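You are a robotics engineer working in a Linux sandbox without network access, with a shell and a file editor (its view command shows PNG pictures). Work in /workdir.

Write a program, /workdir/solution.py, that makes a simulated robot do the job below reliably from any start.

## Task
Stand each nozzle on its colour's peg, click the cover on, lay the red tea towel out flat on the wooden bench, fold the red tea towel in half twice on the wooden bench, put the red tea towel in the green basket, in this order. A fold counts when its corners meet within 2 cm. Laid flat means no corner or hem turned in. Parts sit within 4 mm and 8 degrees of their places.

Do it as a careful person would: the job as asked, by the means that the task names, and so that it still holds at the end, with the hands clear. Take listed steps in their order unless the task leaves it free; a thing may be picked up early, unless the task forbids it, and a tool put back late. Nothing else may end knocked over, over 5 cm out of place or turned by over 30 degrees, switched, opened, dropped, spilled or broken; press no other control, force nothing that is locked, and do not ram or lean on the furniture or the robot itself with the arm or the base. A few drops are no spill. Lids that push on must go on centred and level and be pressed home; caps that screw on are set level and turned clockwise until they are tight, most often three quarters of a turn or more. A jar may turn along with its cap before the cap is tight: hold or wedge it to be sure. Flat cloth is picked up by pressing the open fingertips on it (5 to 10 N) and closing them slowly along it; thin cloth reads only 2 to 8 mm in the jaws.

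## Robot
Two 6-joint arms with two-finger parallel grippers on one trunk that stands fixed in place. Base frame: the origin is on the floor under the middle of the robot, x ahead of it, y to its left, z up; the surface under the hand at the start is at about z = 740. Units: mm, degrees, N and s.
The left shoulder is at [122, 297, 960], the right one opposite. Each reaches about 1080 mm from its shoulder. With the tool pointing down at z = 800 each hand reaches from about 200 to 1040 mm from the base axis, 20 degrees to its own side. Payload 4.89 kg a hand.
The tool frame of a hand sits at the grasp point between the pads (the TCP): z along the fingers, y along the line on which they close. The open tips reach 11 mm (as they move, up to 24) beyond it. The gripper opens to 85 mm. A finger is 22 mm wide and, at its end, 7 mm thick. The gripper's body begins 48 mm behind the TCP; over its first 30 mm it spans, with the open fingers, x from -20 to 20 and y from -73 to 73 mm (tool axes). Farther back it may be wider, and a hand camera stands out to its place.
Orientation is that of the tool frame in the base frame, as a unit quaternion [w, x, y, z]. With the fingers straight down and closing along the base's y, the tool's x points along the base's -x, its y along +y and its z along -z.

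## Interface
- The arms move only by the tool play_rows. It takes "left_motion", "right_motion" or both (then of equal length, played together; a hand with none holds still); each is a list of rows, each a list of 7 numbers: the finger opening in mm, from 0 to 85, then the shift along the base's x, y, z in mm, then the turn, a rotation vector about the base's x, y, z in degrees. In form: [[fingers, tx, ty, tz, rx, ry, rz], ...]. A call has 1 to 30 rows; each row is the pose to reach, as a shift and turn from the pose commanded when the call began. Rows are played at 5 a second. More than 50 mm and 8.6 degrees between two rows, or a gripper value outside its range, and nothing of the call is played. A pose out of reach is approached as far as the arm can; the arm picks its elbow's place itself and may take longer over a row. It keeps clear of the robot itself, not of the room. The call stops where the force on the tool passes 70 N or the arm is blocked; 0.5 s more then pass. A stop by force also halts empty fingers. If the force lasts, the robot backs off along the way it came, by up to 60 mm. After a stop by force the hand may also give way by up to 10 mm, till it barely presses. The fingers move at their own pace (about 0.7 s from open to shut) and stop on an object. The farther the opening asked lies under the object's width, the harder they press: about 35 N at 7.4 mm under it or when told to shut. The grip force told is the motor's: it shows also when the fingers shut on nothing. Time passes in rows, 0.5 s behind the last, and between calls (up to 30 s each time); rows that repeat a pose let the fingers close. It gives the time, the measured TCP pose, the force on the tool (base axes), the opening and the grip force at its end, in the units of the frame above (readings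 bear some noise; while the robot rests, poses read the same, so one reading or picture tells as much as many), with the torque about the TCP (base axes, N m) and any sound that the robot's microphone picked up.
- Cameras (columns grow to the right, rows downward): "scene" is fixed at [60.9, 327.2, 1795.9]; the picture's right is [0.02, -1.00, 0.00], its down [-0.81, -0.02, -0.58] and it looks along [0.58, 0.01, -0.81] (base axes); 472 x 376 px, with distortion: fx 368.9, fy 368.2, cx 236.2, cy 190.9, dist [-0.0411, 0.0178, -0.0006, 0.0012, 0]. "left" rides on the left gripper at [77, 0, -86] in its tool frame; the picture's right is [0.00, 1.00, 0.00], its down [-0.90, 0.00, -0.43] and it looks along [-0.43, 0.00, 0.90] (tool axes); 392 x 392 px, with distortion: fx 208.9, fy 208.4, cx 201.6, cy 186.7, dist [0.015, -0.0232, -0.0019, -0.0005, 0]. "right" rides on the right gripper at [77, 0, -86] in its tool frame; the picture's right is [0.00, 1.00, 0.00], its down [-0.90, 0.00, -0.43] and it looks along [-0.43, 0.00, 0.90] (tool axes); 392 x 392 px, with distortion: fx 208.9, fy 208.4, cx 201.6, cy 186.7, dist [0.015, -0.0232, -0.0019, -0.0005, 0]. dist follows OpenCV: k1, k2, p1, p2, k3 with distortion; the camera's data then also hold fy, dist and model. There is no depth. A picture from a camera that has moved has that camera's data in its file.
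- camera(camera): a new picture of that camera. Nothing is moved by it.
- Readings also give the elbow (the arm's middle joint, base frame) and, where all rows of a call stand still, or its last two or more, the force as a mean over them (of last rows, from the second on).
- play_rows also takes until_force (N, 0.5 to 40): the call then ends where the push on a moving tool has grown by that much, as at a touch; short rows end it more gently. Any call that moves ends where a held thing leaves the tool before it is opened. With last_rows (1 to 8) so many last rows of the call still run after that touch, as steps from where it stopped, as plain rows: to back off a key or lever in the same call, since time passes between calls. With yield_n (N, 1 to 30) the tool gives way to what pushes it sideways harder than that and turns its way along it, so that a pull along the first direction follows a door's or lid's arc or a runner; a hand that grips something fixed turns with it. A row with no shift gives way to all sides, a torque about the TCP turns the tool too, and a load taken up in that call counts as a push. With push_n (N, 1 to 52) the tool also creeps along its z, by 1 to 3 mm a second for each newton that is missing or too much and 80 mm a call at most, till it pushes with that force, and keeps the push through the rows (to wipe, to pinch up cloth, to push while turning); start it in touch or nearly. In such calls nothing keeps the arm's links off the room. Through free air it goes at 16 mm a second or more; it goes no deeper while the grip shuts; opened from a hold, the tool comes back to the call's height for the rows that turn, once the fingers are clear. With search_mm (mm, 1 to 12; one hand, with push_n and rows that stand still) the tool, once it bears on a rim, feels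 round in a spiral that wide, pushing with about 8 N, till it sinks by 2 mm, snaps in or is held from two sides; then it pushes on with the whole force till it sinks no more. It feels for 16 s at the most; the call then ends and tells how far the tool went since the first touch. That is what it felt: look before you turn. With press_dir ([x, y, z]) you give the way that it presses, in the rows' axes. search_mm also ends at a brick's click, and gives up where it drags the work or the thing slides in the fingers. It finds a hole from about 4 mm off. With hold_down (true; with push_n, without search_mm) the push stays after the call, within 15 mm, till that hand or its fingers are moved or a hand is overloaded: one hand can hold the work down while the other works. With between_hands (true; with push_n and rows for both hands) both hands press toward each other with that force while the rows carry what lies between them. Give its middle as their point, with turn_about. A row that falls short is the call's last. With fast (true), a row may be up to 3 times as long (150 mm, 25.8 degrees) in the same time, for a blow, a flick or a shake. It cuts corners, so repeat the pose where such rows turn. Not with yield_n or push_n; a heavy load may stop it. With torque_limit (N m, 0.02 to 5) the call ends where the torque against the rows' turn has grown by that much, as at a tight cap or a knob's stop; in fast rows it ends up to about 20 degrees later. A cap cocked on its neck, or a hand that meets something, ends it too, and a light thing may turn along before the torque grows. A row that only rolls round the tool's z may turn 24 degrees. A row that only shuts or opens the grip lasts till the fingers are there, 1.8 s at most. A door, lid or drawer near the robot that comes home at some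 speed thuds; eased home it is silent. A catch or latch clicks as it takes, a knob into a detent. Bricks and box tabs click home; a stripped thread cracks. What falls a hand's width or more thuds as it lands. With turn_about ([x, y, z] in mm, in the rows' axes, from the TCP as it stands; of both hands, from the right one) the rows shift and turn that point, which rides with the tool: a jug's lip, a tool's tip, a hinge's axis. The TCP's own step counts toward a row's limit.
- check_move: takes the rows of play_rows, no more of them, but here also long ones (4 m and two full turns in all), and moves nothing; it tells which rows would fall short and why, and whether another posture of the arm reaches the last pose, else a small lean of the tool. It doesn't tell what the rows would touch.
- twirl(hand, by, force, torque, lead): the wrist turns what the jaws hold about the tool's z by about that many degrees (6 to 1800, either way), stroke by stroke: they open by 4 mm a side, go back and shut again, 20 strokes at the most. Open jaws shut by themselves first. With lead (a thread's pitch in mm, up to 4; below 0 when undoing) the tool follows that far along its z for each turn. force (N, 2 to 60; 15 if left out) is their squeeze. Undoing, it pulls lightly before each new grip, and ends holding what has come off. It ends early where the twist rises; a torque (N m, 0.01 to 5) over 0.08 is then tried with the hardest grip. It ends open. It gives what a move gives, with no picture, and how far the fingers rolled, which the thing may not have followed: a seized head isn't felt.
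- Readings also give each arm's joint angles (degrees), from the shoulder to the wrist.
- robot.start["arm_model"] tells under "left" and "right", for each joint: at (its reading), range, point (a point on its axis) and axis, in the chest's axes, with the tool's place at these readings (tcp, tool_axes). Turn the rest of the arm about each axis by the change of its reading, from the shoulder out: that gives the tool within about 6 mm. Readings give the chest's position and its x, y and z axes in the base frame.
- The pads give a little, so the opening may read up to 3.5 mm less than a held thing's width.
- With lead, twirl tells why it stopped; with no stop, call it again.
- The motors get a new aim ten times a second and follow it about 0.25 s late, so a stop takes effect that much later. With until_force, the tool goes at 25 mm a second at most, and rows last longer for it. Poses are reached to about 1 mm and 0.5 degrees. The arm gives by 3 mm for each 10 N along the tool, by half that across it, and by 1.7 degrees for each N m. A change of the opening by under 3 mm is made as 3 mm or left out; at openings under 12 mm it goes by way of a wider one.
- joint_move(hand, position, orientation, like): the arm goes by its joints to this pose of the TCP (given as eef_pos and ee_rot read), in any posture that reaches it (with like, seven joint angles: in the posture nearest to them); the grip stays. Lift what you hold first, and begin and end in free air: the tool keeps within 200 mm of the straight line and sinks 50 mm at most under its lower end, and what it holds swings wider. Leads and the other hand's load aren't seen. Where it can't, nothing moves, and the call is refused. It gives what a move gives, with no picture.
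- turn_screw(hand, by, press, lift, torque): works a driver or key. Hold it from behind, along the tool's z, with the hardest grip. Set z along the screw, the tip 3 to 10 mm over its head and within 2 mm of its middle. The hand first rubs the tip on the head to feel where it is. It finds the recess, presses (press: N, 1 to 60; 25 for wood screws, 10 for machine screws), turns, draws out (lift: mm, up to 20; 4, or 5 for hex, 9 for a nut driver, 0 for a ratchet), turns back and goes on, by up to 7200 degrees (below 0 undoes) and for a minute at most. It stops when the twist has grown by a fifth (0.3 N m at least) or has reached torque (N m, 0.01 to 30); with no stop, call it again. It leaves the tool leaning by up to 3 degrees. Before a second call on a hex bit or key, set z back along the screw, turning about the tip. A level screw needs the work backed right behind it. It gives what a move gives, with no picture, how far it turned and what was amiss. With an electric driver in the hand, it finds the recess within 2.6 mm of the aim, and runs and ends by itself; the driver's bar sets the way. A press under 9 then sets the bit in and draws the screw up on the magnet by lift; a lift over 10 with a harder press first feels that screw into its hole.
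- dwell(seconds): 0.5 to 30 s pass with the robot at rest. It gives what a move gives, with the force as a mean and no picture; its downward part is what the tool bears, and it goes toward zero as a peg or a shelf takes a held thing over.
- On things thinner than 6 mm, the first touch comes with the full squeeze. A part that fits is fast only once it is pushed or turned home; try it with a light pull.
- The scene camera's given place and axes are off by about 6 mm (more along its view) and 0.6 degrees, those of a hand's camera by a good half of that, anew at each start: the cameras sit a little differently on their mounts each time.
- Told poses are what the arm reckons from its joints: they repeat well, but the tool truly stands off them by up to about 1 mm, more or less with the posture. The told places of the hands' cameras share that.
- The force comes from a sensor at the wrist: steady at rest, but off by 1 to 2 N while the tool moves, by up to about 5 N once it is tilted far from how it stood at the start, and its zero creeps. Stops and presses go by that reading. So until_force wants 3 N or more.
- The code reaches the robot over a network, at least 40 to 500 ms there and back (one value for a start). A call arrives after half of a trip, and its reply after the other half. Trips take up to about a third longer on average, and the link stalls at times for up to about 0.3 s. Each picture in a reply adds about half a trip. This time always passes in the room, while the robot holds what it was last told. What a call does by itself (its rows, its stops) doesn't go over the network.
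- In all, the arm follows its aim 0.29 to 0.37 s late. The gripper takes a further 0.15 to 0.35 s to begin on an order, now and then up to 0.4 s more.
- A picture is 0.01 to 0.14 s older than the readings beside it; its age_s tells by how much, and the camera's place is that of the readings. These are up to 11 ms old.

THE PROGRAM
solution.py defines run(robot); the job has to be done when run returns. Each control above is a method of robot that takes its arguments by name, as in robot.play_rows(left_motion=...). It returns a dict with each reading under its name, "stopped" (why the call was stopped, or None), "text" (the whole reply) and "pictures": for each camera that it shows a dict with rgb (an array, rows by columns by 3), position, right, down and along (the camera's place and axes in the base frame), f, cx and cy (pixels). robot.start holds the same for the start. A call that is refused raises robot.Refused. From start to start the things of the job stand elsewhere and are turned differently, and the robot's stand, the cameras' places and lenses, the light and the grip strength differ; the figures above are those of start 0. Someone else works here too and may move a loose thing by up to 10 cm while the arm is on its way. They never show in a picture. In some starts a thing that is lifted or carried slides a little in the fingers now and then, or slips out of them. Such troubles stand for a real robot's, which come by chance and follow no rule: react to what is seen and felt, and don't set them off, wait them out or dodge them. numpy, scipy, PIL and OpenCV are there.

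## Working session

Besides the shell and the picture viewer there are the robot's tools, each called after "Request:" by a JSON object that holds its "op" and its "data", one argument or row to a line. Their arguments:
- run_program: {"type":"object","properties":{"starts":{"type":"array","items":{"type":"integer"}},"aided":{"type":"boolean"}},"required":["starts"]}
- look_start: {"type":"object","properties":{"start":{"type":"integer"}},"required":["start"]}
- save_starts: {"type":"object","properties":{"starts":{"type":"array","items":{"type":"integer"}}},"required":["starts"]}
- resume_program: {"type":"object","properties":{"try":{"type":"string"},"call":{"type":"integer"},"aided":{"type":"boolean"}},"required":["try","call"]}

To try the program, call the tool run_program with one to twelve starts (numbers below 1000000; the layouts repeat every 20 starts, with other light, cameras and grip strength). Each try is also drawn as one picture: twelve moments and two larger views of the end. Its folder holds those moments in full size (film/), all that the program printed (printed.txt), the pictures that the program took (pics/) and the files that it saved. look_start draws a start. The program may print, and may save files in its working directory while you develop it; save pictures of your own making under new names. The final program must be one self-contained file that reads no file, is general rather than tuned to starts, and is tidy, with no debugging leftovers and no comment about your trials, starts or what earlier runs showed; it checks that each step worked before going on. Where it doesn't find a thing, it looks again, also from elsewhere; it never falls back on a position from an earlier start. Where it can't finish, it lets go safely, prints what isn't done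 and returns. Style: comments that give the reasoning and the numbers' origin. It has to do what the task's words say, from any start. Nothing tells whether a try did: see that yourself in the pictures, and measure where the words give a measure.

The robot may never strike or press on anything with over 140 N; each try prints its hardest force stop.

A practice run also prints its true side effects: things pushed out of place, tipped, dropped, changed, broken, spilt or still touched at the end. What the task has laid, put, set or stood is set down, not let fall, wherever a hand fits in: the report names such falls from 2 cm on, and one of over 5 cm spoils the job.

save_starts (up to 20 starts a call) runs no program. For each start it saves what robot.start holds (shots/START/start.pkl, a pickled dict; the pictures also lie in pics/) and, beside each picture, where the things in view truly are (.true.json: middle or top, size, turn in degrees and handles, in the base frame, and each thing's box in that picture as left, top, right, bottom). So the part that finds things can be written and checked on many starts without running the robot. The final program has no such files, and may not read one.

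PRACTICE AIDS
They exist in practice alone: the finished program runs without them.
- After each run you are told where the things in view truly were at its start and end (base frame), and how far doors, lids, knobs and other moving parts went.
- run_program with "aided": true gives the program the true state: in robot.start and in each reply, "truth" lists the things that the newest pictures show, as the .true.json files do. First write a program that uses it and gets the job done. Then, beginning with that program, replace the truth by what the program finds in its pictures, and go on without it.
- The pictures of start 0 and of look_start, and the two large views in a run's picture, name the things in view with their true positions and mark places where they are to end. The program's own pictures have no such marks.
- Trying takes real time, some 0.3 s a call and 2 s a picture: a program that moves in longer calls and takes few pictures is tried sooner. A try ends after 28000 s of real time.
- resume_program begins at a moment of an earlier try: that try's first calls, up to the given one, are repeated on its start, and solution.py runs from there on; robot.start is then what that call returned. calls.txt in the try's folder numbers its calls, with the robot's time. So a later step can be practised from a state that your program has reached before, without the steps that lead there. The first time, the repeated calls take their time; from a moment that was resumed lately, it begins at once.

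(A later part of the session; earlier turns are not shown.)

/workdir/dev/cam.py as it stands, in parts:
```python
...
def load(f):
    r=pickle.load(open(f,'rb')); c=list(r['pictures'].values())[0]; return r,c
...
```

View /workdir/tmp/a.png

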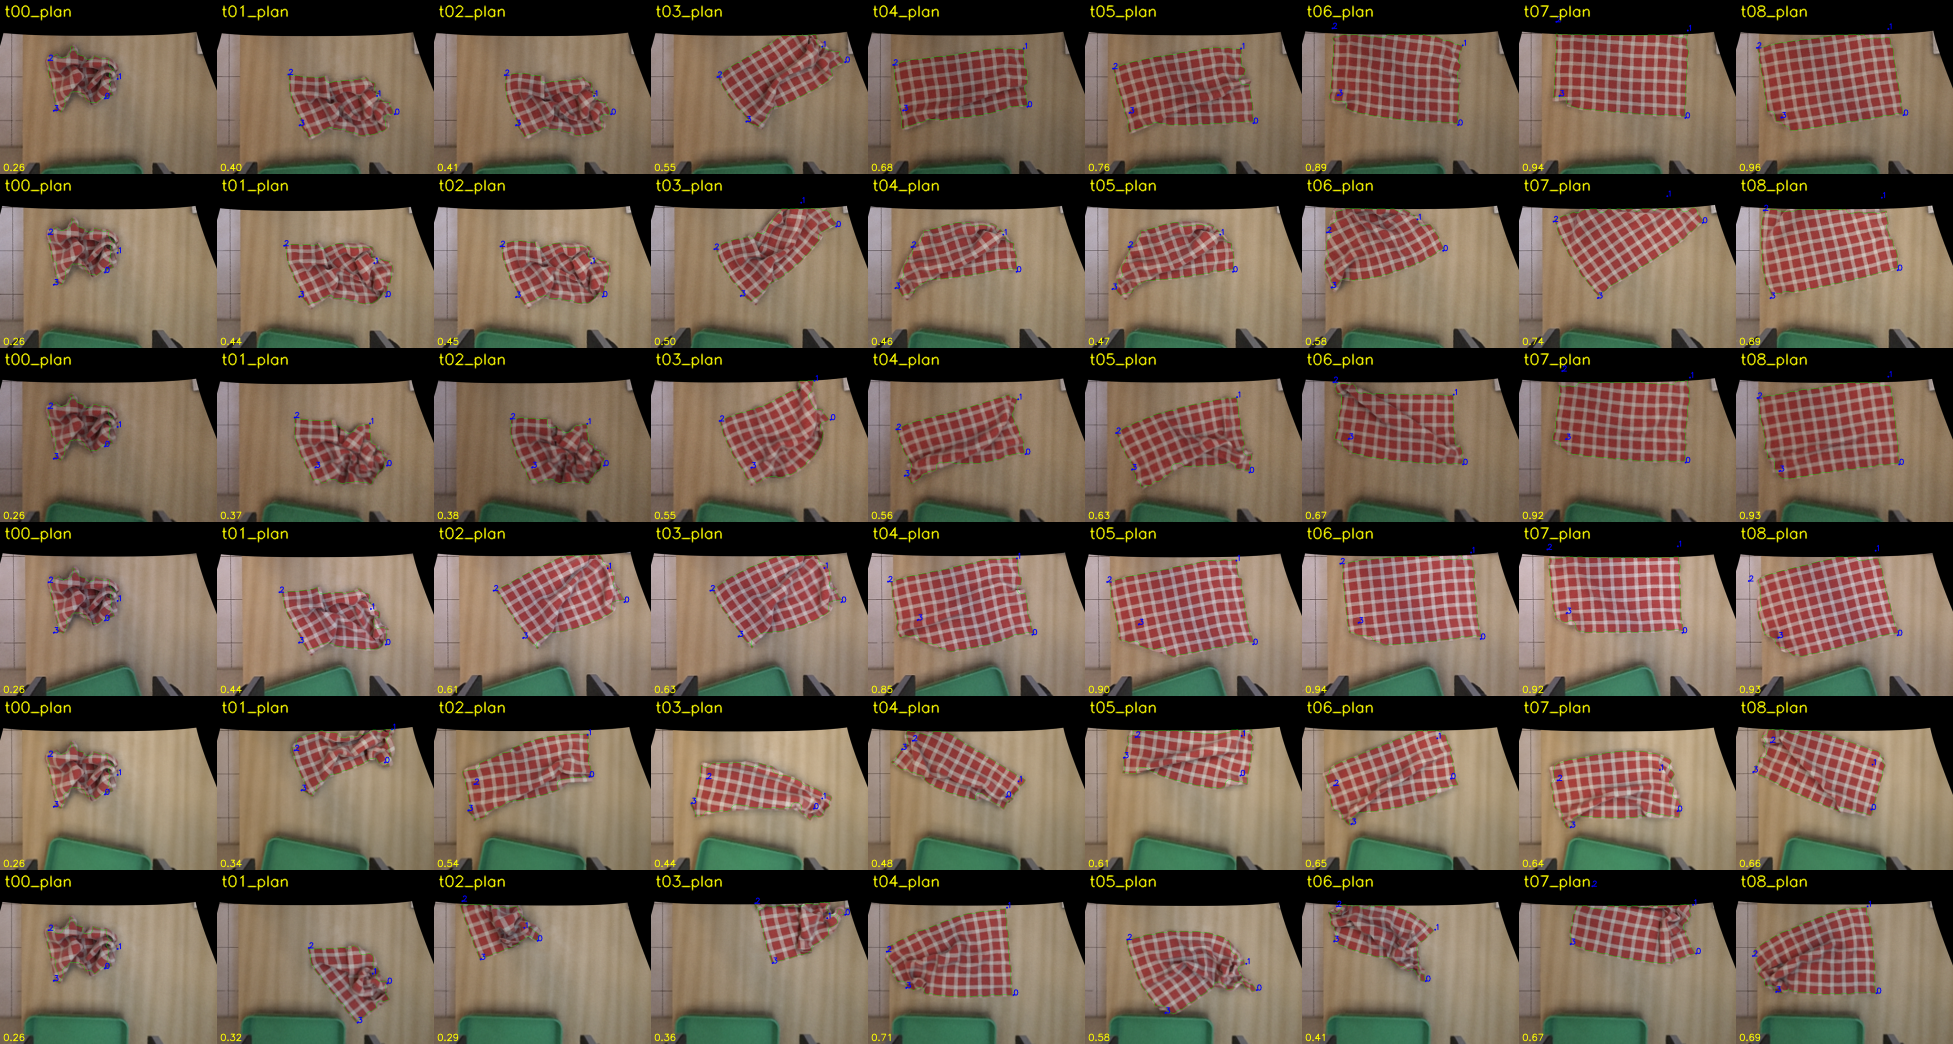

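```bash
cd /workdir; cat dev/base.py; echo ------; cat dev/tv.py; echo ------; cat dev/cam.py; echo -----; cat dev/mont.py; echo -----; cat dev/e8.py
```

```text
import numpy as np, cv2, pickle, time
from scipy.spatial.transform import Rotation as Ro
np.set_printoptions(precision=1, suppress=True, linewidth=160)
DOWN = np.diag([-1., 1., -1.])
def rot(axis, deg):
    a = np.asarray(axis, float)
    return Ro.from_rotvec(a / np.linalg.norm(a) * np.radians(deg)).as_matrix()
def down(yaw, tilt=0):
    "tilt>0 leans the fingers forward along the yaw direction"
    return rot([0,0,1], yaw) @ rot([0,1,0], -tilt) @ DOWN
def qmat(q): return Ro.from_quat([q[1], q[2], q[3], q[0]]).as_matrix()
class Arm:
    def __init__(s, robot, hand='left'):
        s.r = robot; s.h = hand; s.note(robot.start); s.sync(); s.grip = min(85, s.gap); s.n = 0
    def note(s, rep):
        s.rep = rep; h = s.h
        s.pos = np.array(rep[h+'_eef_pos'], float); s.rot = qmat(rep[h+'_ee_rot'])
        s.force = np.array(rep[h+'_force']); s.gap = rep[h+'_finger_gap']
    def sync(s): s.p = s.pos.copy(); s.R = s.rot.copy()
    def rows(s, poses, **kw):
        rep = None
        for i in range(0, len(poses), 30):
            ch = poses[i:i+30]
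            rows = [[float(g), *map(float, p - s.p), *map(float, Ro.from_matrix(R @ s.R.T).as_rotvec(degrees=True))] for g, p, R in ch]
            rep = s.r.play_rows(**{s.h+'_motion': rows}, **kw)
            s.note(rep); s.grip, s.p, s.R = ch[-1]
            if rep['stopped'] or 'push_n' in kw:
                s.sync()
                if rep['stopped']: print('STOP', rep['stopped']); break
        return rep
    def line(s, p0, R0, p, R, g, step=40, turn=8):
        v = Ro.from_matrix(R @ R0.T).as_rotvec()
        n = max(1, int(np.ceil(max(np.linalg.norm(p - p0) / step, np.degrees(np.linalg.norm(v)) / turn))))
        return [(g, p0 + (p - p0) * k / n, Ro.from_rotvec(v * k / n).as_matrix() @ R0) for k in range(1, n + 1)]
    def go(s, p=None, R=None, g=None, step=40, hold=0, **kw):
        p = s.p if p is None else np.array(p, float); R = s.R if R is None else R; g = s.grip if g is None else g
        return s.rows(s.line(s.p, s.R, p, R, g, step) + [(g, p, R)] * hold, **kw)
    def path(s, pts, step=40, hold=0, **kw):
        out = []; p0, R0 = s.p, s.R
        for q in pts:
            p, R = (np.array(q[0], float), q[1]) if len(q) == 2 else (np.array(q, float), R0)
            out += s.line(p0, R0, p, R, s.grip, step); p0, R0 = p, R
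        return s.rows(out + [out[-1]] * hold, **kw)
    def st(s, tag=''):
        print(tag, 't', s.rep['clock'], 'pos', s.pos, 'err', s.pos - s.p, 'F', s.force, 'gap', s.gap, s.rep[s.h+'_gripper_force'], 'q', s.rep[s.h+'_joint angles'])
    def pic(s, name, cam=None):
        rep = s.r.camera(camera=cam or s.h)
        c = rep['pictures'][cam or s.h]
        pickle.dump(rep, open(f'{name}.pkl', 'wb'))
        return rep
def truth(rep):
    t = rep.get('truth')
    return {x['name']: x for x in (t['things'] if isinstance(t, dict) else t)} if t else {}
def tw(rep):
    t = truth(rep).get('red tea towel')
    if t:
        print('   TOWEL', t['own_corners'], t['lies_open'], t['top_z'], {k:v for k,v in t.items() if k not in ('own_corners','lies_open','top_z','name','centre','corners')})
        return np.array(t['own_corners'])
def quat(R):
    q = Ro.from_matrix(R).as_quat(); return [float(q[3]), *map(float, q[:3])]
def aim(z, xhint):
    z = np.array(z, float); z /= np.linalg.norm(z); x = np.array(xhint, float); x -= z * (x @ z); x /= np.linalg.norm(x)
    return np.column_stack([x, np.cross(z, x), z])
BASE = np.array([60., 420.])
S2 = np.sqrt(.5)
class Bench:
    def __init__(s, rep):
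        s.c = np.array(truth(rep)['wooden bench']['top'][:2])
    def xy(s, a, b): return s.c + np.array([a + b, a - b]) * S2
    def ab(s, p):
        d = np.asarray(p)[..., :2] - s.c
        return np.stack([d[..., 0] + d[..., 1], d[..., 0] - d[..., 1]], -1) * S2
def radial(p):
    d = np.asarray(p)[:2] - BASE; r = np.linalg.norm(d)
    return r, np.degrees(np.arctan2(d[1], d[0]) + np.arcsin(133 / r))
def need_tilt(p):
    r, _ = radial(p)
    return float(np.interp(r, [870, 920, 970, 1010, 1040], [0, 12, 24, 35, 50]))
def wrap(a, m=360): return (a + m / 2) % m - m / 2
def ori(p, yaw):
    t = need_tilt(p); _, az = radial(p)
    return down(az, t) if t > 0 else down(yaw)
TIP = 24.
def tcp(xy, h, R):
    "TCP such that the lowest edge of the shut tips is h over the bench at xy"
    return np.array([xy[0], xy[1], 740 + h + 11 * abs(R[2, 0])]) - TIP * R[:, 2]
def pinch(a, xy, R, g=30, f=7, h0=45):
    a.path([(np.r_[a.p[:2], max(a.p[2], 830)], a.R), (tcp(xy, 80, R), R)])
    a.go(tcp(xy, h0, R), g=g)
    a.go(tcp(xy, 12, R), step=15)
    a.go(a.p - [0, 0, 25], step=5, until_force=5)
    a.rows([(gg, a.p, a.R) for gg in [g, g, *np.arange(g - 5, 0, -5), 0, 0, 0, 0]], push_n=f, press_dir=[0, 0, -1])
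    a.st('pinch')
def look(a, xy, name, h=290):
    r, az = radial(xy)
    u = (np.asarray(xy) - BASE) / r
    c = BASE + u * min(r + 20, 850)
    a.path([(np.r_[a.p[:2], max(a.p[2], 830)], a.R), (np.r_[c, 740 + h], down(az, -10))])
    return tw(a.pic(name))

def watch(b, B):
    "put the right hand where its camera sees the towel from the side"
    p = np.r_[B.xy(-330, 20), 960]; t = np.r_[B.xy(-30, -170), 900]
    b.go(np.r_[b.p[:2], 1080]); b.go(np.r_[p[:2], 1080], aim(t - p, [0, 0, 1])); b.go(p); b.st('right')
def unit(v): v = np.array(v, float); return v / np.linalg.norm(v)
def ang(u): return np.degrees(np.arctan2(u[1], u[0]))
def report(B, c):
    print('   AB', B.ab(c).round().tolist(), 'z', c[:, 2], 'sides', np.linalg.norm(c - np.roll(c, -1, 0), axis=1))
def release(a, g=30):
    a.go(g=g, hold=2); a.go(a.p + [0, 0, 60], g=85)
def drag(a, p, q, yaw, h=15, g=30, step=25):
    R = ori(p, yaw); pinch(a, p, R, g=g); R2 = ori(q, yaw)
    a.path([(tcp(p, h, R), R), (tcp(q, h, R2), R2), (tcp(q, 3, R2), R2)], step=step)
    release(a, g)
def perp(v): return np.array([-v[1], v[0]])
------
def Kof(c): return np.array([[c['f'],0,c['cx']],[0,c['fy'],c['cy']],[0,0,1.]])
def Rof(c): return np.array([c['right'],c['down'],c['along']],float)
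def proj(c,P):
    X=(np.asarray(P,float).reshape(-1,3)-c['position'])@Rof(c).T
    x,y=X[:,0]/X[:,2],X[:,1]/X[:,2]; k1,k2,p1,p2,k3=c['dist']; r2=x*x+y*y
    k=1+r2*(k1+r2*(k2+r2*k3))
    u=c['cx']+c['f']*(x*k+2*p1*x*y+p2*(r2+2*x*x)); v=c['cy']+c['fy']*(y*k+p1*(r2+2*y*y)+2*p2*x*y)
    bad=(X[:,2]<=0)|(r2>2.2); u[bad]=-1e3; v[bad]=-1e3
    return np.c_[u,v]
A0,B0,NA,NB=-260,-470,560,700
def plan(c,B,z=743):
    "1 mm/px top view; row = a, col = b"
    aa,bb=np.meshgrid(np.arange(NA)+A0,np.arange(NB)+B0,indexing='ij')
    P=np.c_[B.c[0]+(aa+bb).ravel()*S2,B.c[1]+(aa-bb).ravel()*S2,np.full(aa.size,z)]
    uv=proj(c,P).astype(np.float32).reshape(NA,NB,2)
    return cv2.remap(c['rgb'],uv[...,0],uv[...,1],cv2.INTER_CUBIC)
def disc(r): return cv2.getStructuringElement(cv2.MORPH_ELLIPSE,(2*r+1,2*r+1))
def towel_mask(im):
    f=cv2.GaussianBlur(im.astype(np.float32),(0,0),1.2); R,G,Bl=f[...,0],f[...,1],f[...,2]
    red=((R-G)/(R+G+10)>0.24)&((G-Bl)/(R-G+1e-3)<0.3)&(R>40)
    m=cv2.morphologyEx(red.astype(np.uint8),cv2.MORPH_OPEN,disc(1))
    m=cv2.morphologyEx(m,cv2.MORPH_CLOSE,disc(14))
    cs,_=cv2.findContours(m,cv2.RETR_EXTERNAL,cv2.CHAIN_APPROX_NONE); c=max(cs,key=cv2.contourArea)
    m=np.zeros_like(m); cv2.drawContours(m,[c],-1,1,-1)
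    return m,c[:,0,::-1]+[A0,B0]
def top(a,B,name,ab=(-25,-160),h=330):
    xy=B.xy(ab[0]+77,ab[1])
    a.path([(np.r_[a.p[:2],max(a.p[2],850)],a.R),(np.r_[xy,740+h],down(45))],step=48)
    r=a.pic(name); c=tw(r); im=plan(r['pictures']['left'],B); m,con=towel_mask(im)
    o=im[:,:,::-1].copy(); cv2.polylines(o,[(con-[A0,B0])[:,::-1].astype(np.int32)],True,(0,255,0),1)
    if c is not None:
        for i,q in enumerate(B.ab(c)):
            u=(int(q[1]-B0),int(q[0]-A0)); cv2.circle(o,u,3,(255,0,0),-1); cv2.putText(o,str(i),u,0,0.8,(255,0,0),2)
        cv2.putText(o,'%.2f'%truth(r)['red tea towel']['lies_open'],(10,550),0,1,(0,255,255),2)
    cv2.imwrite(name+'_plan.png',o)
    return c,m,con
def fpinch(a,xy,R,g=36,f=7,h0=70):
    a.grip=g
    a.path([(np.r_[a.p[:2],max(a.p[2],850)],a.R),(tcp(xy,h0,R),R),(tcp(xy,12,R),R)],step=45)
    a.rows([(gg,a.p,a.R) for gg in [g]*5+[g*.75,g*.5,g*.25,0,0]],push_n=f,press_dir=[0,0,-1]); a.st('pinch')
def frelease(a,g=36):
    a.rows([(g,a.p,a.R)]*3+[(g,a.p+[0,0,25],a.R),(85,a.p+[0,0,70],a.R)])
def start_no():
    import os; return int(os.getcwd().split('start')[-1])
------
import numpy as np,cv2,pickle,json
def Kof(c): return np.array([[c['f'],0,c['cx']],[0,c['fy'],c['cy']],[0,0,1.]])
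def Rof(c): return np.array([c['right'],c['down'],c['along']],float)
def proj(c,P):
    P=np.asarray(P,float).reshape(-1,3); X=(P-c['position'])@Rof(c).T
    return cv2.projectPoints(X,np.zeros(3),np.zeros(3),Kof(c),np.array(c['dist'],float))[0].reshape(-1,2)
def rays(c,uv):
    n=cv2.undistortPoints(np.asarray(uv,float).reshape(-1,1,2),Kof(c),np.array(c['dist'],float)).reshape(-1,2)
    return np.c_[n,np.ones(len(n))]@Rof(c)
def onz(c,uv,z):
    d=rays(c,uv); return c['position']+d*((z-c['position'][2])/d[:,2:3])
def load(f):
    r=pickle.load(open(f,'rb')); c=list(r['pictures'].values())[0]; return r,c
def tr(r,n='red tea towel'):
    for t in r.get('truth',[]):
        if t['name']==n: return t
-----
import sys,cv2,numpy as np,os
def mont(ims,out,cols=3,scale=1.25,labels=None):
    ims=[cv2.resize(i,None,fx=scale,fy=scale,interpolation=cv2.INTER_CUBIC if scale>1 else cv2.INTER_AREA) for i in ims]
    H=max(i.shape[0] for i in ims);W=max(i.shape[1] for i in ims)
    rows=(len(ims)+cols-1)//cols
    M=np.zeros((rows*H,cols*W,3),np.uint8)
    for k,i in enumerate(ims):
        y,x=k//cols*H,k%cols*W
        M[y:y+i.shape[0],x:x+i.shape[1]]=i
        if labels: cv2.putText(M,str(labels[k]),(x+4,y+16),0,0.5,(0,255,255),1,cv2.LINE_AA)
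    cv2.imwrite(out,M)
if __name__=='__main__':
    out,cols,scale=sys.argv[1],int(sys.argv[2]),float(sys.argv[3]); fs=sys.argv[4:]
    mont([cv2.imread(f) for f in fs],out,cols,scale,[os.path.basename(f)[:-4] for f in fs])
-----
def run(robot):
    a = Arm(robot); B = Bench(robot.start); t0=time.time()
    V={3:(15,0,[0,2,1,3]),4:(80,0,[0,2,1,3]),7:(160,0,[0,2,1,3]),10:(80,0,[0,1,2,3]),12:(160,0,[1,3,0,2]),17:(240,0,[0,2,1,3])}[start_no()]
    h,over,order=V
    T=np.array([(130,70),(-160,70),(-160,-360),(130,-360)],float); cen=T.mean(0)
    c,m,con=top(a,B,'t00')
    for k,i in enumerate(order*2):
        d=np.sign(T[i]-cen)*S2
        e=con[np.argmax(con@d)]
        near=con[np.linalg.norm(con-e,axis=1)<45]; u=unit(e-near.mean(0))
        p=B.xy(*(e-24*u)); q=B.xy(*(T[i]-24*d)); uw=B.xy(*u)-B.c; dw=B.xy(*d)-B.c
        yaw=wrap(ang(uw)+90,180); R=ori(p,yaw)
        fpinch(a,p,R)
        R2=ori(q,yaw); mid=q-dw*min(h*.6,60); Rm=ori(mid+dw*h*.2,yaw)
        a.path([(tcp(p,20,R),R),(tcp(mid,h,Rm),Rm),(tcp(q,12,R2),R2),(tcp(q,4,R2),R2)],step=30); a.st('laid')
        frelease(a)
        c,m,con=top(a,B,f't{k+1:02d}'); report(B,c); print(k,i,m.sum()/430/290,a.rep['clock'],time.time()-t0)
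```

View /workdir/start0/pics/000_scene.png

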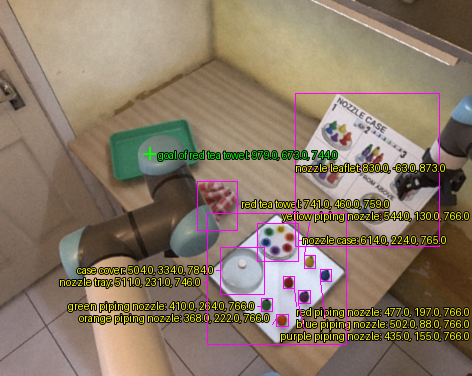

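View /workdir/start0/pics/000_left.png

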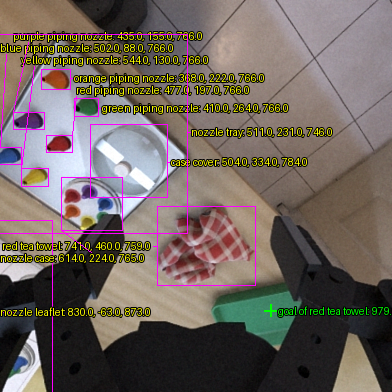

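```bash
cd /workdir; ls; ls runs; ls runs/001*/ | head -40; python3 -c "
import json
t=json.load(open('shots/0/pics/000_scene.true.json')) if False else None
"; ls shots/0 shots/0/pics; cat shots/0/pics/*scene*.true.json | head -c 5000
```

```text
dev
pics
runs
shots
solution.py
start0
tmp
002_start0
003_start0
004_start15
005_start15
006_start15
006_start3
006_start9
007_start15
008_start15
009_start15
010_start15
011_start10
011_start12
011_start17
011_start3
011_start4
011_start7
shots/0:
pics
start.pkl

shots/0/pics:
000_left.json
000_left.png
000_left.true.json
000_right.json
000_right.png
000_right.true.json
000_scene.json
000_scene.png
000_scene.true.json
{"time_s": 0.0, "things": [{"name": "red piping nozzle", "centre": [477.0, 197.0, 766.0], "size": [31.0, 31.0, 44.0], "yaw": -135.0, "tilt": 0, "foot_top_z": [744.0, 788.0], "box": [283, 276, 294, 288]}, {"name": "orange piping nozzle", "centre": [368.0, 222.0, 766.0], "size": [31.0, 31.0, 44.0], "yaw": -135.0, "tilt": 0, "foot_top_z": [744.0, 788.0], "box": [276, 314, 288, 326]}, {"name": "yellow piping nozzle", "centre": [544.0, 130.0, 766.0], "size": [31.0, 31.0, 44.0], "yaw": -135.0, "tilt": 0, "foot_top_z": [744.0, 788.0], "box": [304, 255, 315, 268]}, {"name": "green piping nozzle", "centre": [410.0, 264.0, 766.0], "size": [31.0, 31.0, 44.0], "yaw": -135.0, "tilt": 0, "foot_top_z": [744.0, 788.0], "box": [261, 298, 272, 311]}, {"name": "blue piping nozzle", "centre": [502.0, 88.0, 766.0], "size": [31.0, 31.0, 44.0], "yaw": -135.0, "tilt": 0, "foot_top_z": [744.0, 788.0], "box": [320, 269, 331, 281]}, {"name": "purple piping nozzle", "centre": [435.0, 155.0, 766.0], "size": [31.0, 31.0, 44.0], "yaw": -135.0, "tilt": 0, "foot_top_z": [744.0, 788.0], "box": [298, 290, 310, 303]}, {"name": "case cover", "centre":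 [504.0, 334.0, 784.0], "size": [130.0, 130.0, 81.0], "yaw": -135.0, "tilt": 0, "foot_top_z": [744.0, 825.0], "box": [220, 247, 264, 294]}, {"name": "red tea towel", "centre": [741.0, 460.0, 759.0], "corners": [[775.0, 358.0, 756.0], [851.0, 420.0, 741.0], [749.0, 606.0, 741.0], [620.0, 506.0, 757.0]], "top_z": 800.0, "own_corners": [[838.0, 461.0, 741.0], [822.0, 387.0, 741.0], [622.0, 502.0, 741.0], [749.0, 606.0, 741.0]], "lies_open": 0.26, "box": [197, 181, 237, 230]}, {"name": "wooden bench", "top": [890.0, 327.0, 740.0], "size": [1190.0, 790.0], "yaw": -135.0}, {"name": "towel basket", "top": [979.0, 673.0, 744.0], "size": [208.0, 278.0], "yaw": -162.0}, {"name": "nozzle leaflet", "centre": [830.0, -63.0, 873.0], "size": [420.0, 193.0, 265.0], "yaw": -139.0, "tilt": 0, "foot_top_z": [740.0, 1005.0], "box": [295, 93, 439, 246]}, {"name": "nozzle tray", "centre": [511.0, 231.0, 746.0], "size": [290.0, 310.0, 13.0], "yaw": -135.0, "tilt": 0, "foot_top_z": [740.0, 753.0], "box": [207, 213, 346, 344]}, {"name": "nozzle case", "centre": [614.0, 224.0, 765.0], "size": [130.0, 130.0, 42.0], "yaw": -135.0, "tilt": 0, "foot_top_z": [744.0, 786.0], "box": [257, 223, 298, 261]}]}ls: cannot access 'runs/001*/': No such file or directory
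```

```bash
cd /workdir; ls tmp pics runs/002_start0 runs/002_start0/pics runs/003_start0/pics; cat dev/e1.py; python3 - <<'E'
import json,glob,numpy as np
S2=np.sqrt(.5)
for s in range(20):
    T={}
    for f in glob.glob(f'shots/{s}/pics/*.true.json'):
        for t in json.load(open(f))['things']: T[t['name']]=t
    c=np.array(T['wooden bench']['top'][:2])
    def ab(p): d=np.array(p[:2])-c; return np.round([(d[0]+d[1])*S2,(d[0]-d[1])*S2]).astype(int).tolist()
    print(s,c,[ (n.split()[0][:3] if 'pip' in n else n[-5:],ab(T[n]['centre']),T[n]['yaw']) for n in sorted(T) if 'nozzle case'==n or 'cover' in n or 'red pip' in n or 'blue' in n or 'tray' in n])
E
```

```text
pics:

runs/002_start0:
calls.txt
film
film.png
pics
printed.txt
solution.py

runs/002_start0/pics:
000_left.json
000_left.png
000_right.json
000_right.png
000_scene.json
000_scene.png
002_left.json
002_left.png

runs/003_start0/pics:
000_left.json
000_left.png
000_right.json
000_right.png
000_scene.json
000_scene.png
002_left.json
002_left.png
005_left.json
005_left.png
007_left.json
007_left.png
011_left.json
011_left.png
014_left.json
014_left.png
017_left.json
017_left.png

tmp:
a.png
b.png
scenes0.png
scenes1.png
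def run(robot):
    import os; print(os.getcwd(), os.listdir('.'), [m for m in dir(robot) if not m.startswith('_')])
    a = Arm(robot); T = truth(robot.start); print(list(T))
    t0=time.time()
    case = np.array(T['nozzle case']['centre']); red = np.array(T['red piping nozzle']['centre']); cov=np.array(T['case cover']['centre']); tw=np.array(T['red tea towel']['centre'])
    rep=a.go([520,230,960], down(0,-10), hold=1); print(rep['text'], rep.keys(), rep['pictures'].keys(), time.time()-t0); a.st()
    rep=a.pic('tray'); print(rep['text'], time.time()-t0)
    a.go([case[0]+30,case[1],850], down(0,-15), hold=1); a.st(); a.pic('case1')
    a.go([case[0]-30,case[1],820], down(0,0), hold=1); a.st(); a.pic('case2')
    a.go([red[0]-20,red[1],850], down(0,0), hold=1); a.go([red[0]-20,red[1],820], down(0,0), hold=1); a.st(); a.pic('red')
    a.go([red[0]-20,red[1],880]); a.go([cov[0],cov[1],880], down(0,0), hold=1); a.st(); a.pic('cover')
    a.go([tw[0]+20,tw[1],900], down(0,-15), hold=1); a.st(); a.pic('towel')
    print(time.time()-t0)
0 [890. 327.] [('blu', [-443, -105], -135.0), ('cover', [-268, -278], -135.0), (' case', [-268, -122], -135.0), (' tray', [-336, -200], -135.0), ('red', [-384, -200], -135.0)]
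1 [960. 256.] [('blu', [-443, -105], -135.0), ('cover', [-267, -278], -135.0), (' case', [-267, -122], -135.0), (' tray', [-334, -200], -135.0), ('red', [-383, -200], -135.0)]
2 [890. 468.] [('blu', [-443, -105], -135.0), ('cover', [-267, -279], -135.0), (' case', [-267, -123], -135.0), (' tray', [-335, -201], -135.0), ('red', [-383, -201], -135.0)]
3 [890. 327.] [('blu', [-443, -105], -135.0), ('cover', [-268, -278], -135.0), (' case', [-268, -122], -135.0), (' tray', [-336, -200], -135.0), ('red', [-384, -200], -135.0)]
4 [890. 327.] [('blu', [-443, -105], -135.0), ('cover', [-268, -278], -135.0), (' case', [-268, -122], -135.0), (' tray', [-336, -200], -135.0), ('red', [-384, -200], -135.0)]
5 [925. 221.] [('blu', [-443, -105], -135.0), ('cover', [-267, -277], -135.0), (' case', [-267, -122], -135.0), (' tray', [-335, -199], -135.0), ('red', [-383, -199], -135.0)]
6 [890. 327.] [('blu', [-443, -105], -135.0), ('cover', [-268, -278], -135.0), (' case', [-268, -122], -135.0), (' tray', [-336, -200], -135.0), ('red', [-384, -200], -135.0)]
7 [890. 327.] [('blu', [-443, -105], -135.0), ('cover', [-268, -278], -135.0), (' case', [-268, -122], -135.0), (' tray', [-336, -200], -135.0), ('red', [-384, -200], -135.0)]
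8 [890. 327.] [('blu', [-443, -105], -135.0), ('cover', [-268, -278], -135.0), (' case', [-268, -122], -135.0), (' tray', [-336, -200], -135.0), ('red', [-384, -200], -135.0)]
9 [890. 327.] [('blu', [-443, -105], -135.0), ('cover', [-268, -278], -135.0), (' case', [-268, -122], -135.0), (' tray', [-336, -200], -135.0), ('red', [-384, -200], -135.0)]
10 [890. 327.] [('blu', [-443, -105], -135.0), ('cover', [-268, -278], -135.0), (' case', [-268, -122], -135.0), (' tray', [-336, -200], -135.0), ('red', [-384, -200], -135.0)]
11 [996. 362.] [('blu', [-443, -105], -135.0), ('cover', [-267, -279], -135.0), (' case', [-267, -122], -135.0), (' tray', [-335, -201], -135.0), ('red', [-383, -201], -135.0)]
12 [890. 327.] [('blu', [-443, -105], -135.0), ('cover', [-268, -278], -135.0), (' case', [-268, -122], -135.0), (' tray', [-336, -200], -135.0), ('red', [-384, -200], -135.0)]
13 [925. 433.] [('blu', [-443, -105], -135.0), ('cover', [-267, -278], -135.0), (' case', [-267, -122], -135.0), (' tray', [-335, -199], -135.0), ('red', [-383, -199], -135.0)]
14 [890. 327.] [('blu', [-443, -105], -135.0), ('cover', [-268, -278], -135.0), (' case', [-268, -122], -135.0), (' tray', [-336, -200], -135.0), ('red', [-384, -200], -135.0)]
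15 [890. 327.] [('blu', [-443, -105], -135.0), ('cover', [-268, -278], -135.0), (' case', [-268, -122], -135.0), (' tray', [-336, -200], -135.0), ('red', [-384, -200], -135.0)]
16 [960. 397.] [('blu', [-443, -105], -135.0), ('cover', [-267, -278], -135.0), (' tray', [-334, -200], -135.0), ('red', [-383, -200], -135.0)]
17 [890. 327.] [('blu', [-443, -105], -135.0), ('cover', [-268, -278], -135.0), (' case', [-268, -122], -135.0), (' tray', [-336, -200], -135.0), ('red', [-384, -200], -135.0)]
18 [890. 327.] [('blu', [-443, -105], -135.0), ('cover', [-268, -278], -135.0), (' case', [-268, -122], -135.0), (' tray', [-336, -200], -135.0), ('red', [-384, -200], -135.0)]
19 [960. 256.] [('blu', [-443, -105], -135.0), ('cover', [-267, -278], -135.0), (' case', [-267, -122], -135.0), (' tray', [-334, -200], -135.0), ('red', [-383, -200], -135.0)]
```

```bash
cd /workdir; python3 dev/mont.py tmp/a.png 3 1.5 runs/003_start0/pics/0{02,05,07,11,14,17}_left.png; python3 dev/mont.py tmp/b.png 5 0.8 shots/{0,1,2,3,4,5,6,7,8,9,10,11,12,13,14,15,16,17,18,19}/pics/000_left.png
```

```text
(no output)
```

View /workdir/tmp/a.png

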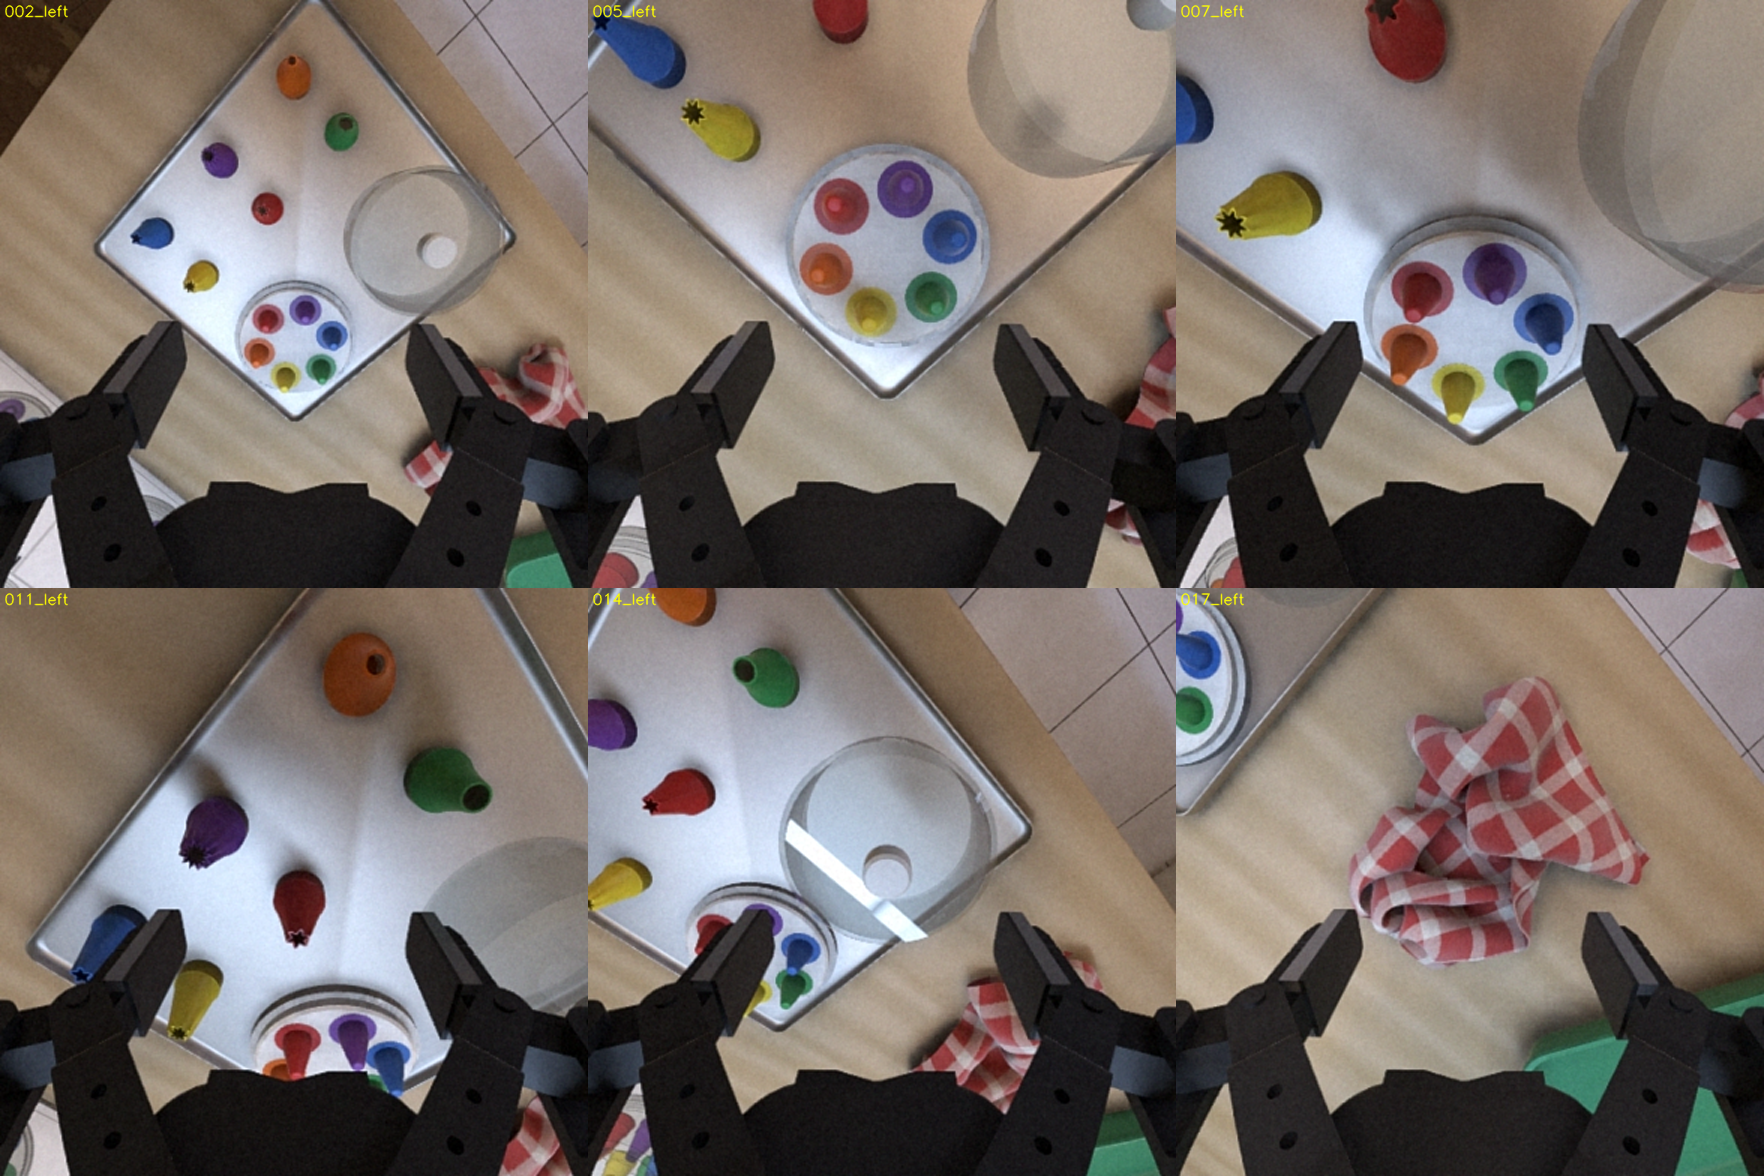

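View /workdir/tmp/b.png

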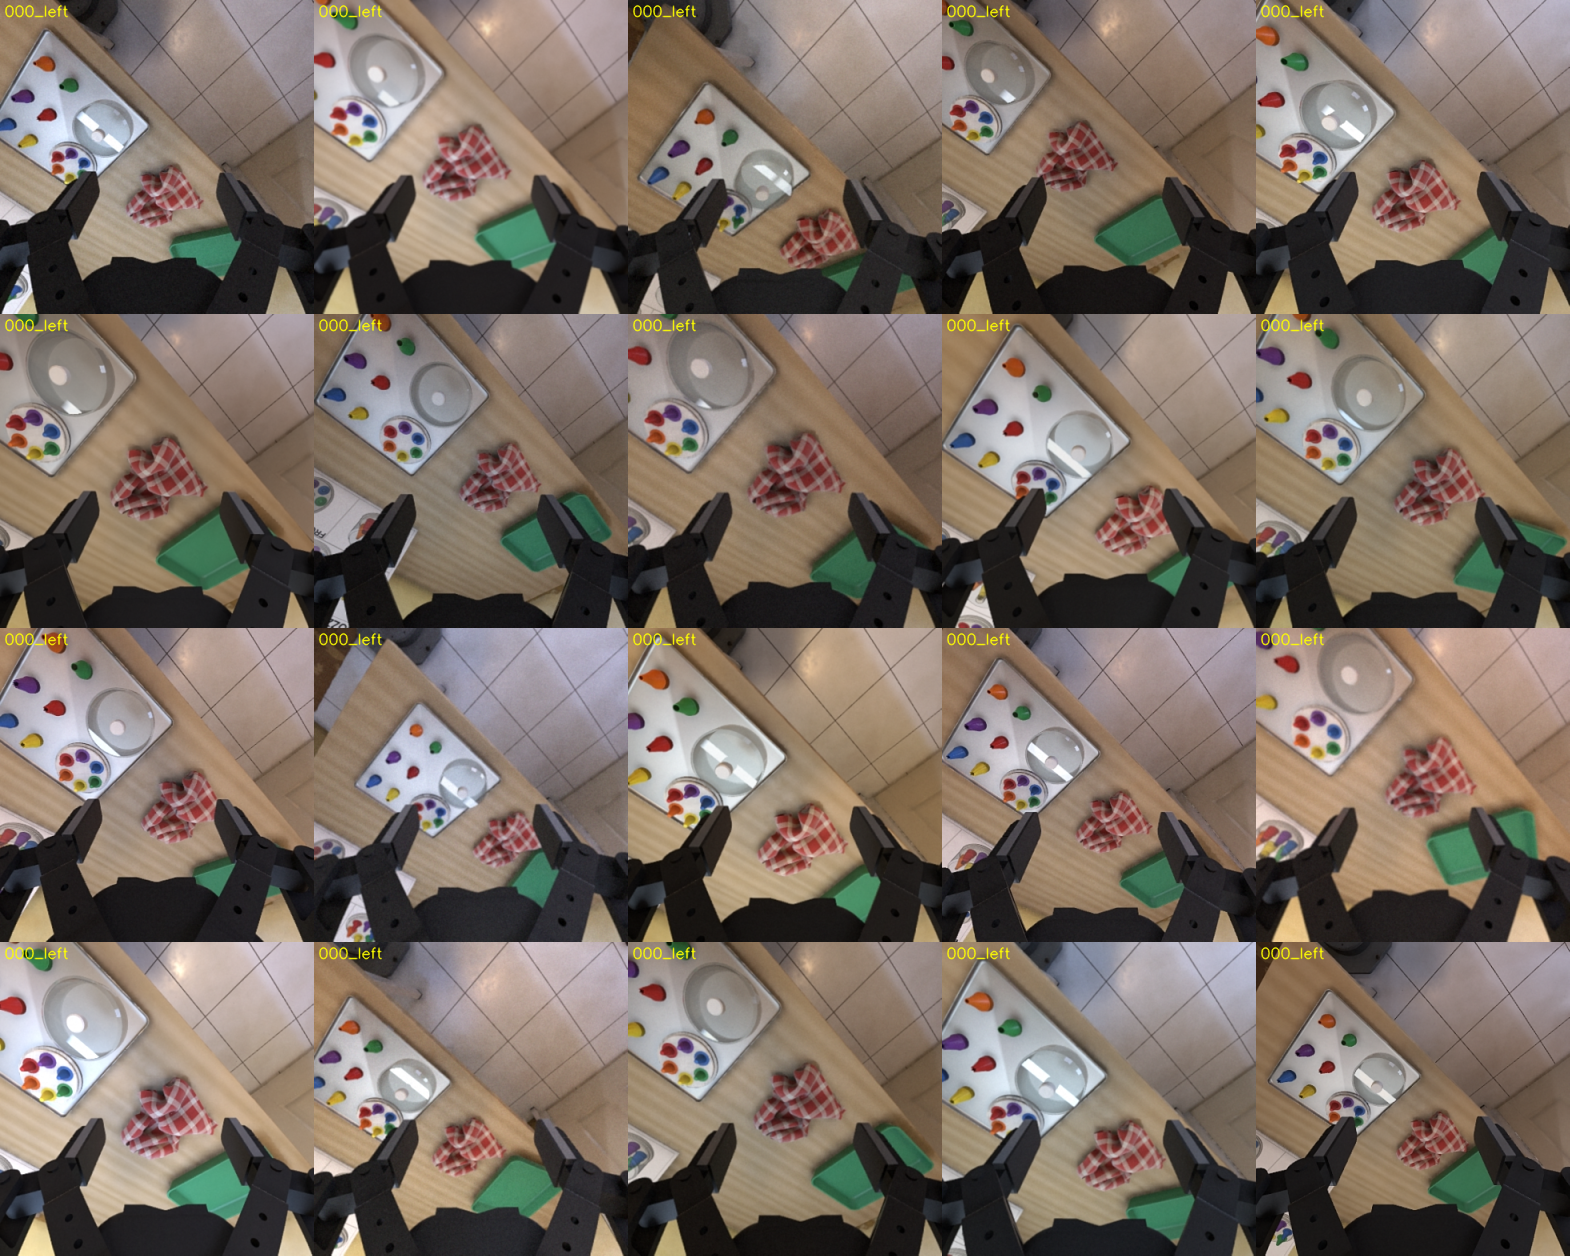

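```bash
cd /workdir; cat runs/003_start0/pics/005_left.json; echo; python3 - <<'E'
import cv2,numpy as np
ims=[]
for f,(x,y,w) in [('007',(0,90,130)),('007',(115,135,170)),('011',(140,170,130)),('014',(110,85,170)),('011',(255,70,130)),('002',(220,95,130))]:
    im=cv2.imread(f'runs/003_start0/pics/{f}_left.png')[y:y+w,x:x+w]
    ims.append(cv2.resize(im,(560,560),interpolation=cv2.INTER_CUBIC))
cv2.imwrite('tmp/a.png',np.vstack([np.hstack(ims[:3]),np.hstack(ims[3:])]))
E
ls pics start0 start0/pics
```

```text
{"position": [592.6, 223.2, 952.7], "right": [0.0026, 1.0, 0.0044], "down": [0.9831, -0.0034, 0.1828], "along": [0.1828, 0.0039, -0.9831], "f": 208.9, "cx": 201.6, "cy": 186.7, "fy": 208.4, "dist": [0.015, -0.0232, -0.0019, -0.0005, 0], "model": "radial", "age_s": 0.039}
pics:

start0:
pics

start0/pics:
000_left.json
000_left.png
000_right.json
000_right.png
000_scene.json
000_scene.png
```

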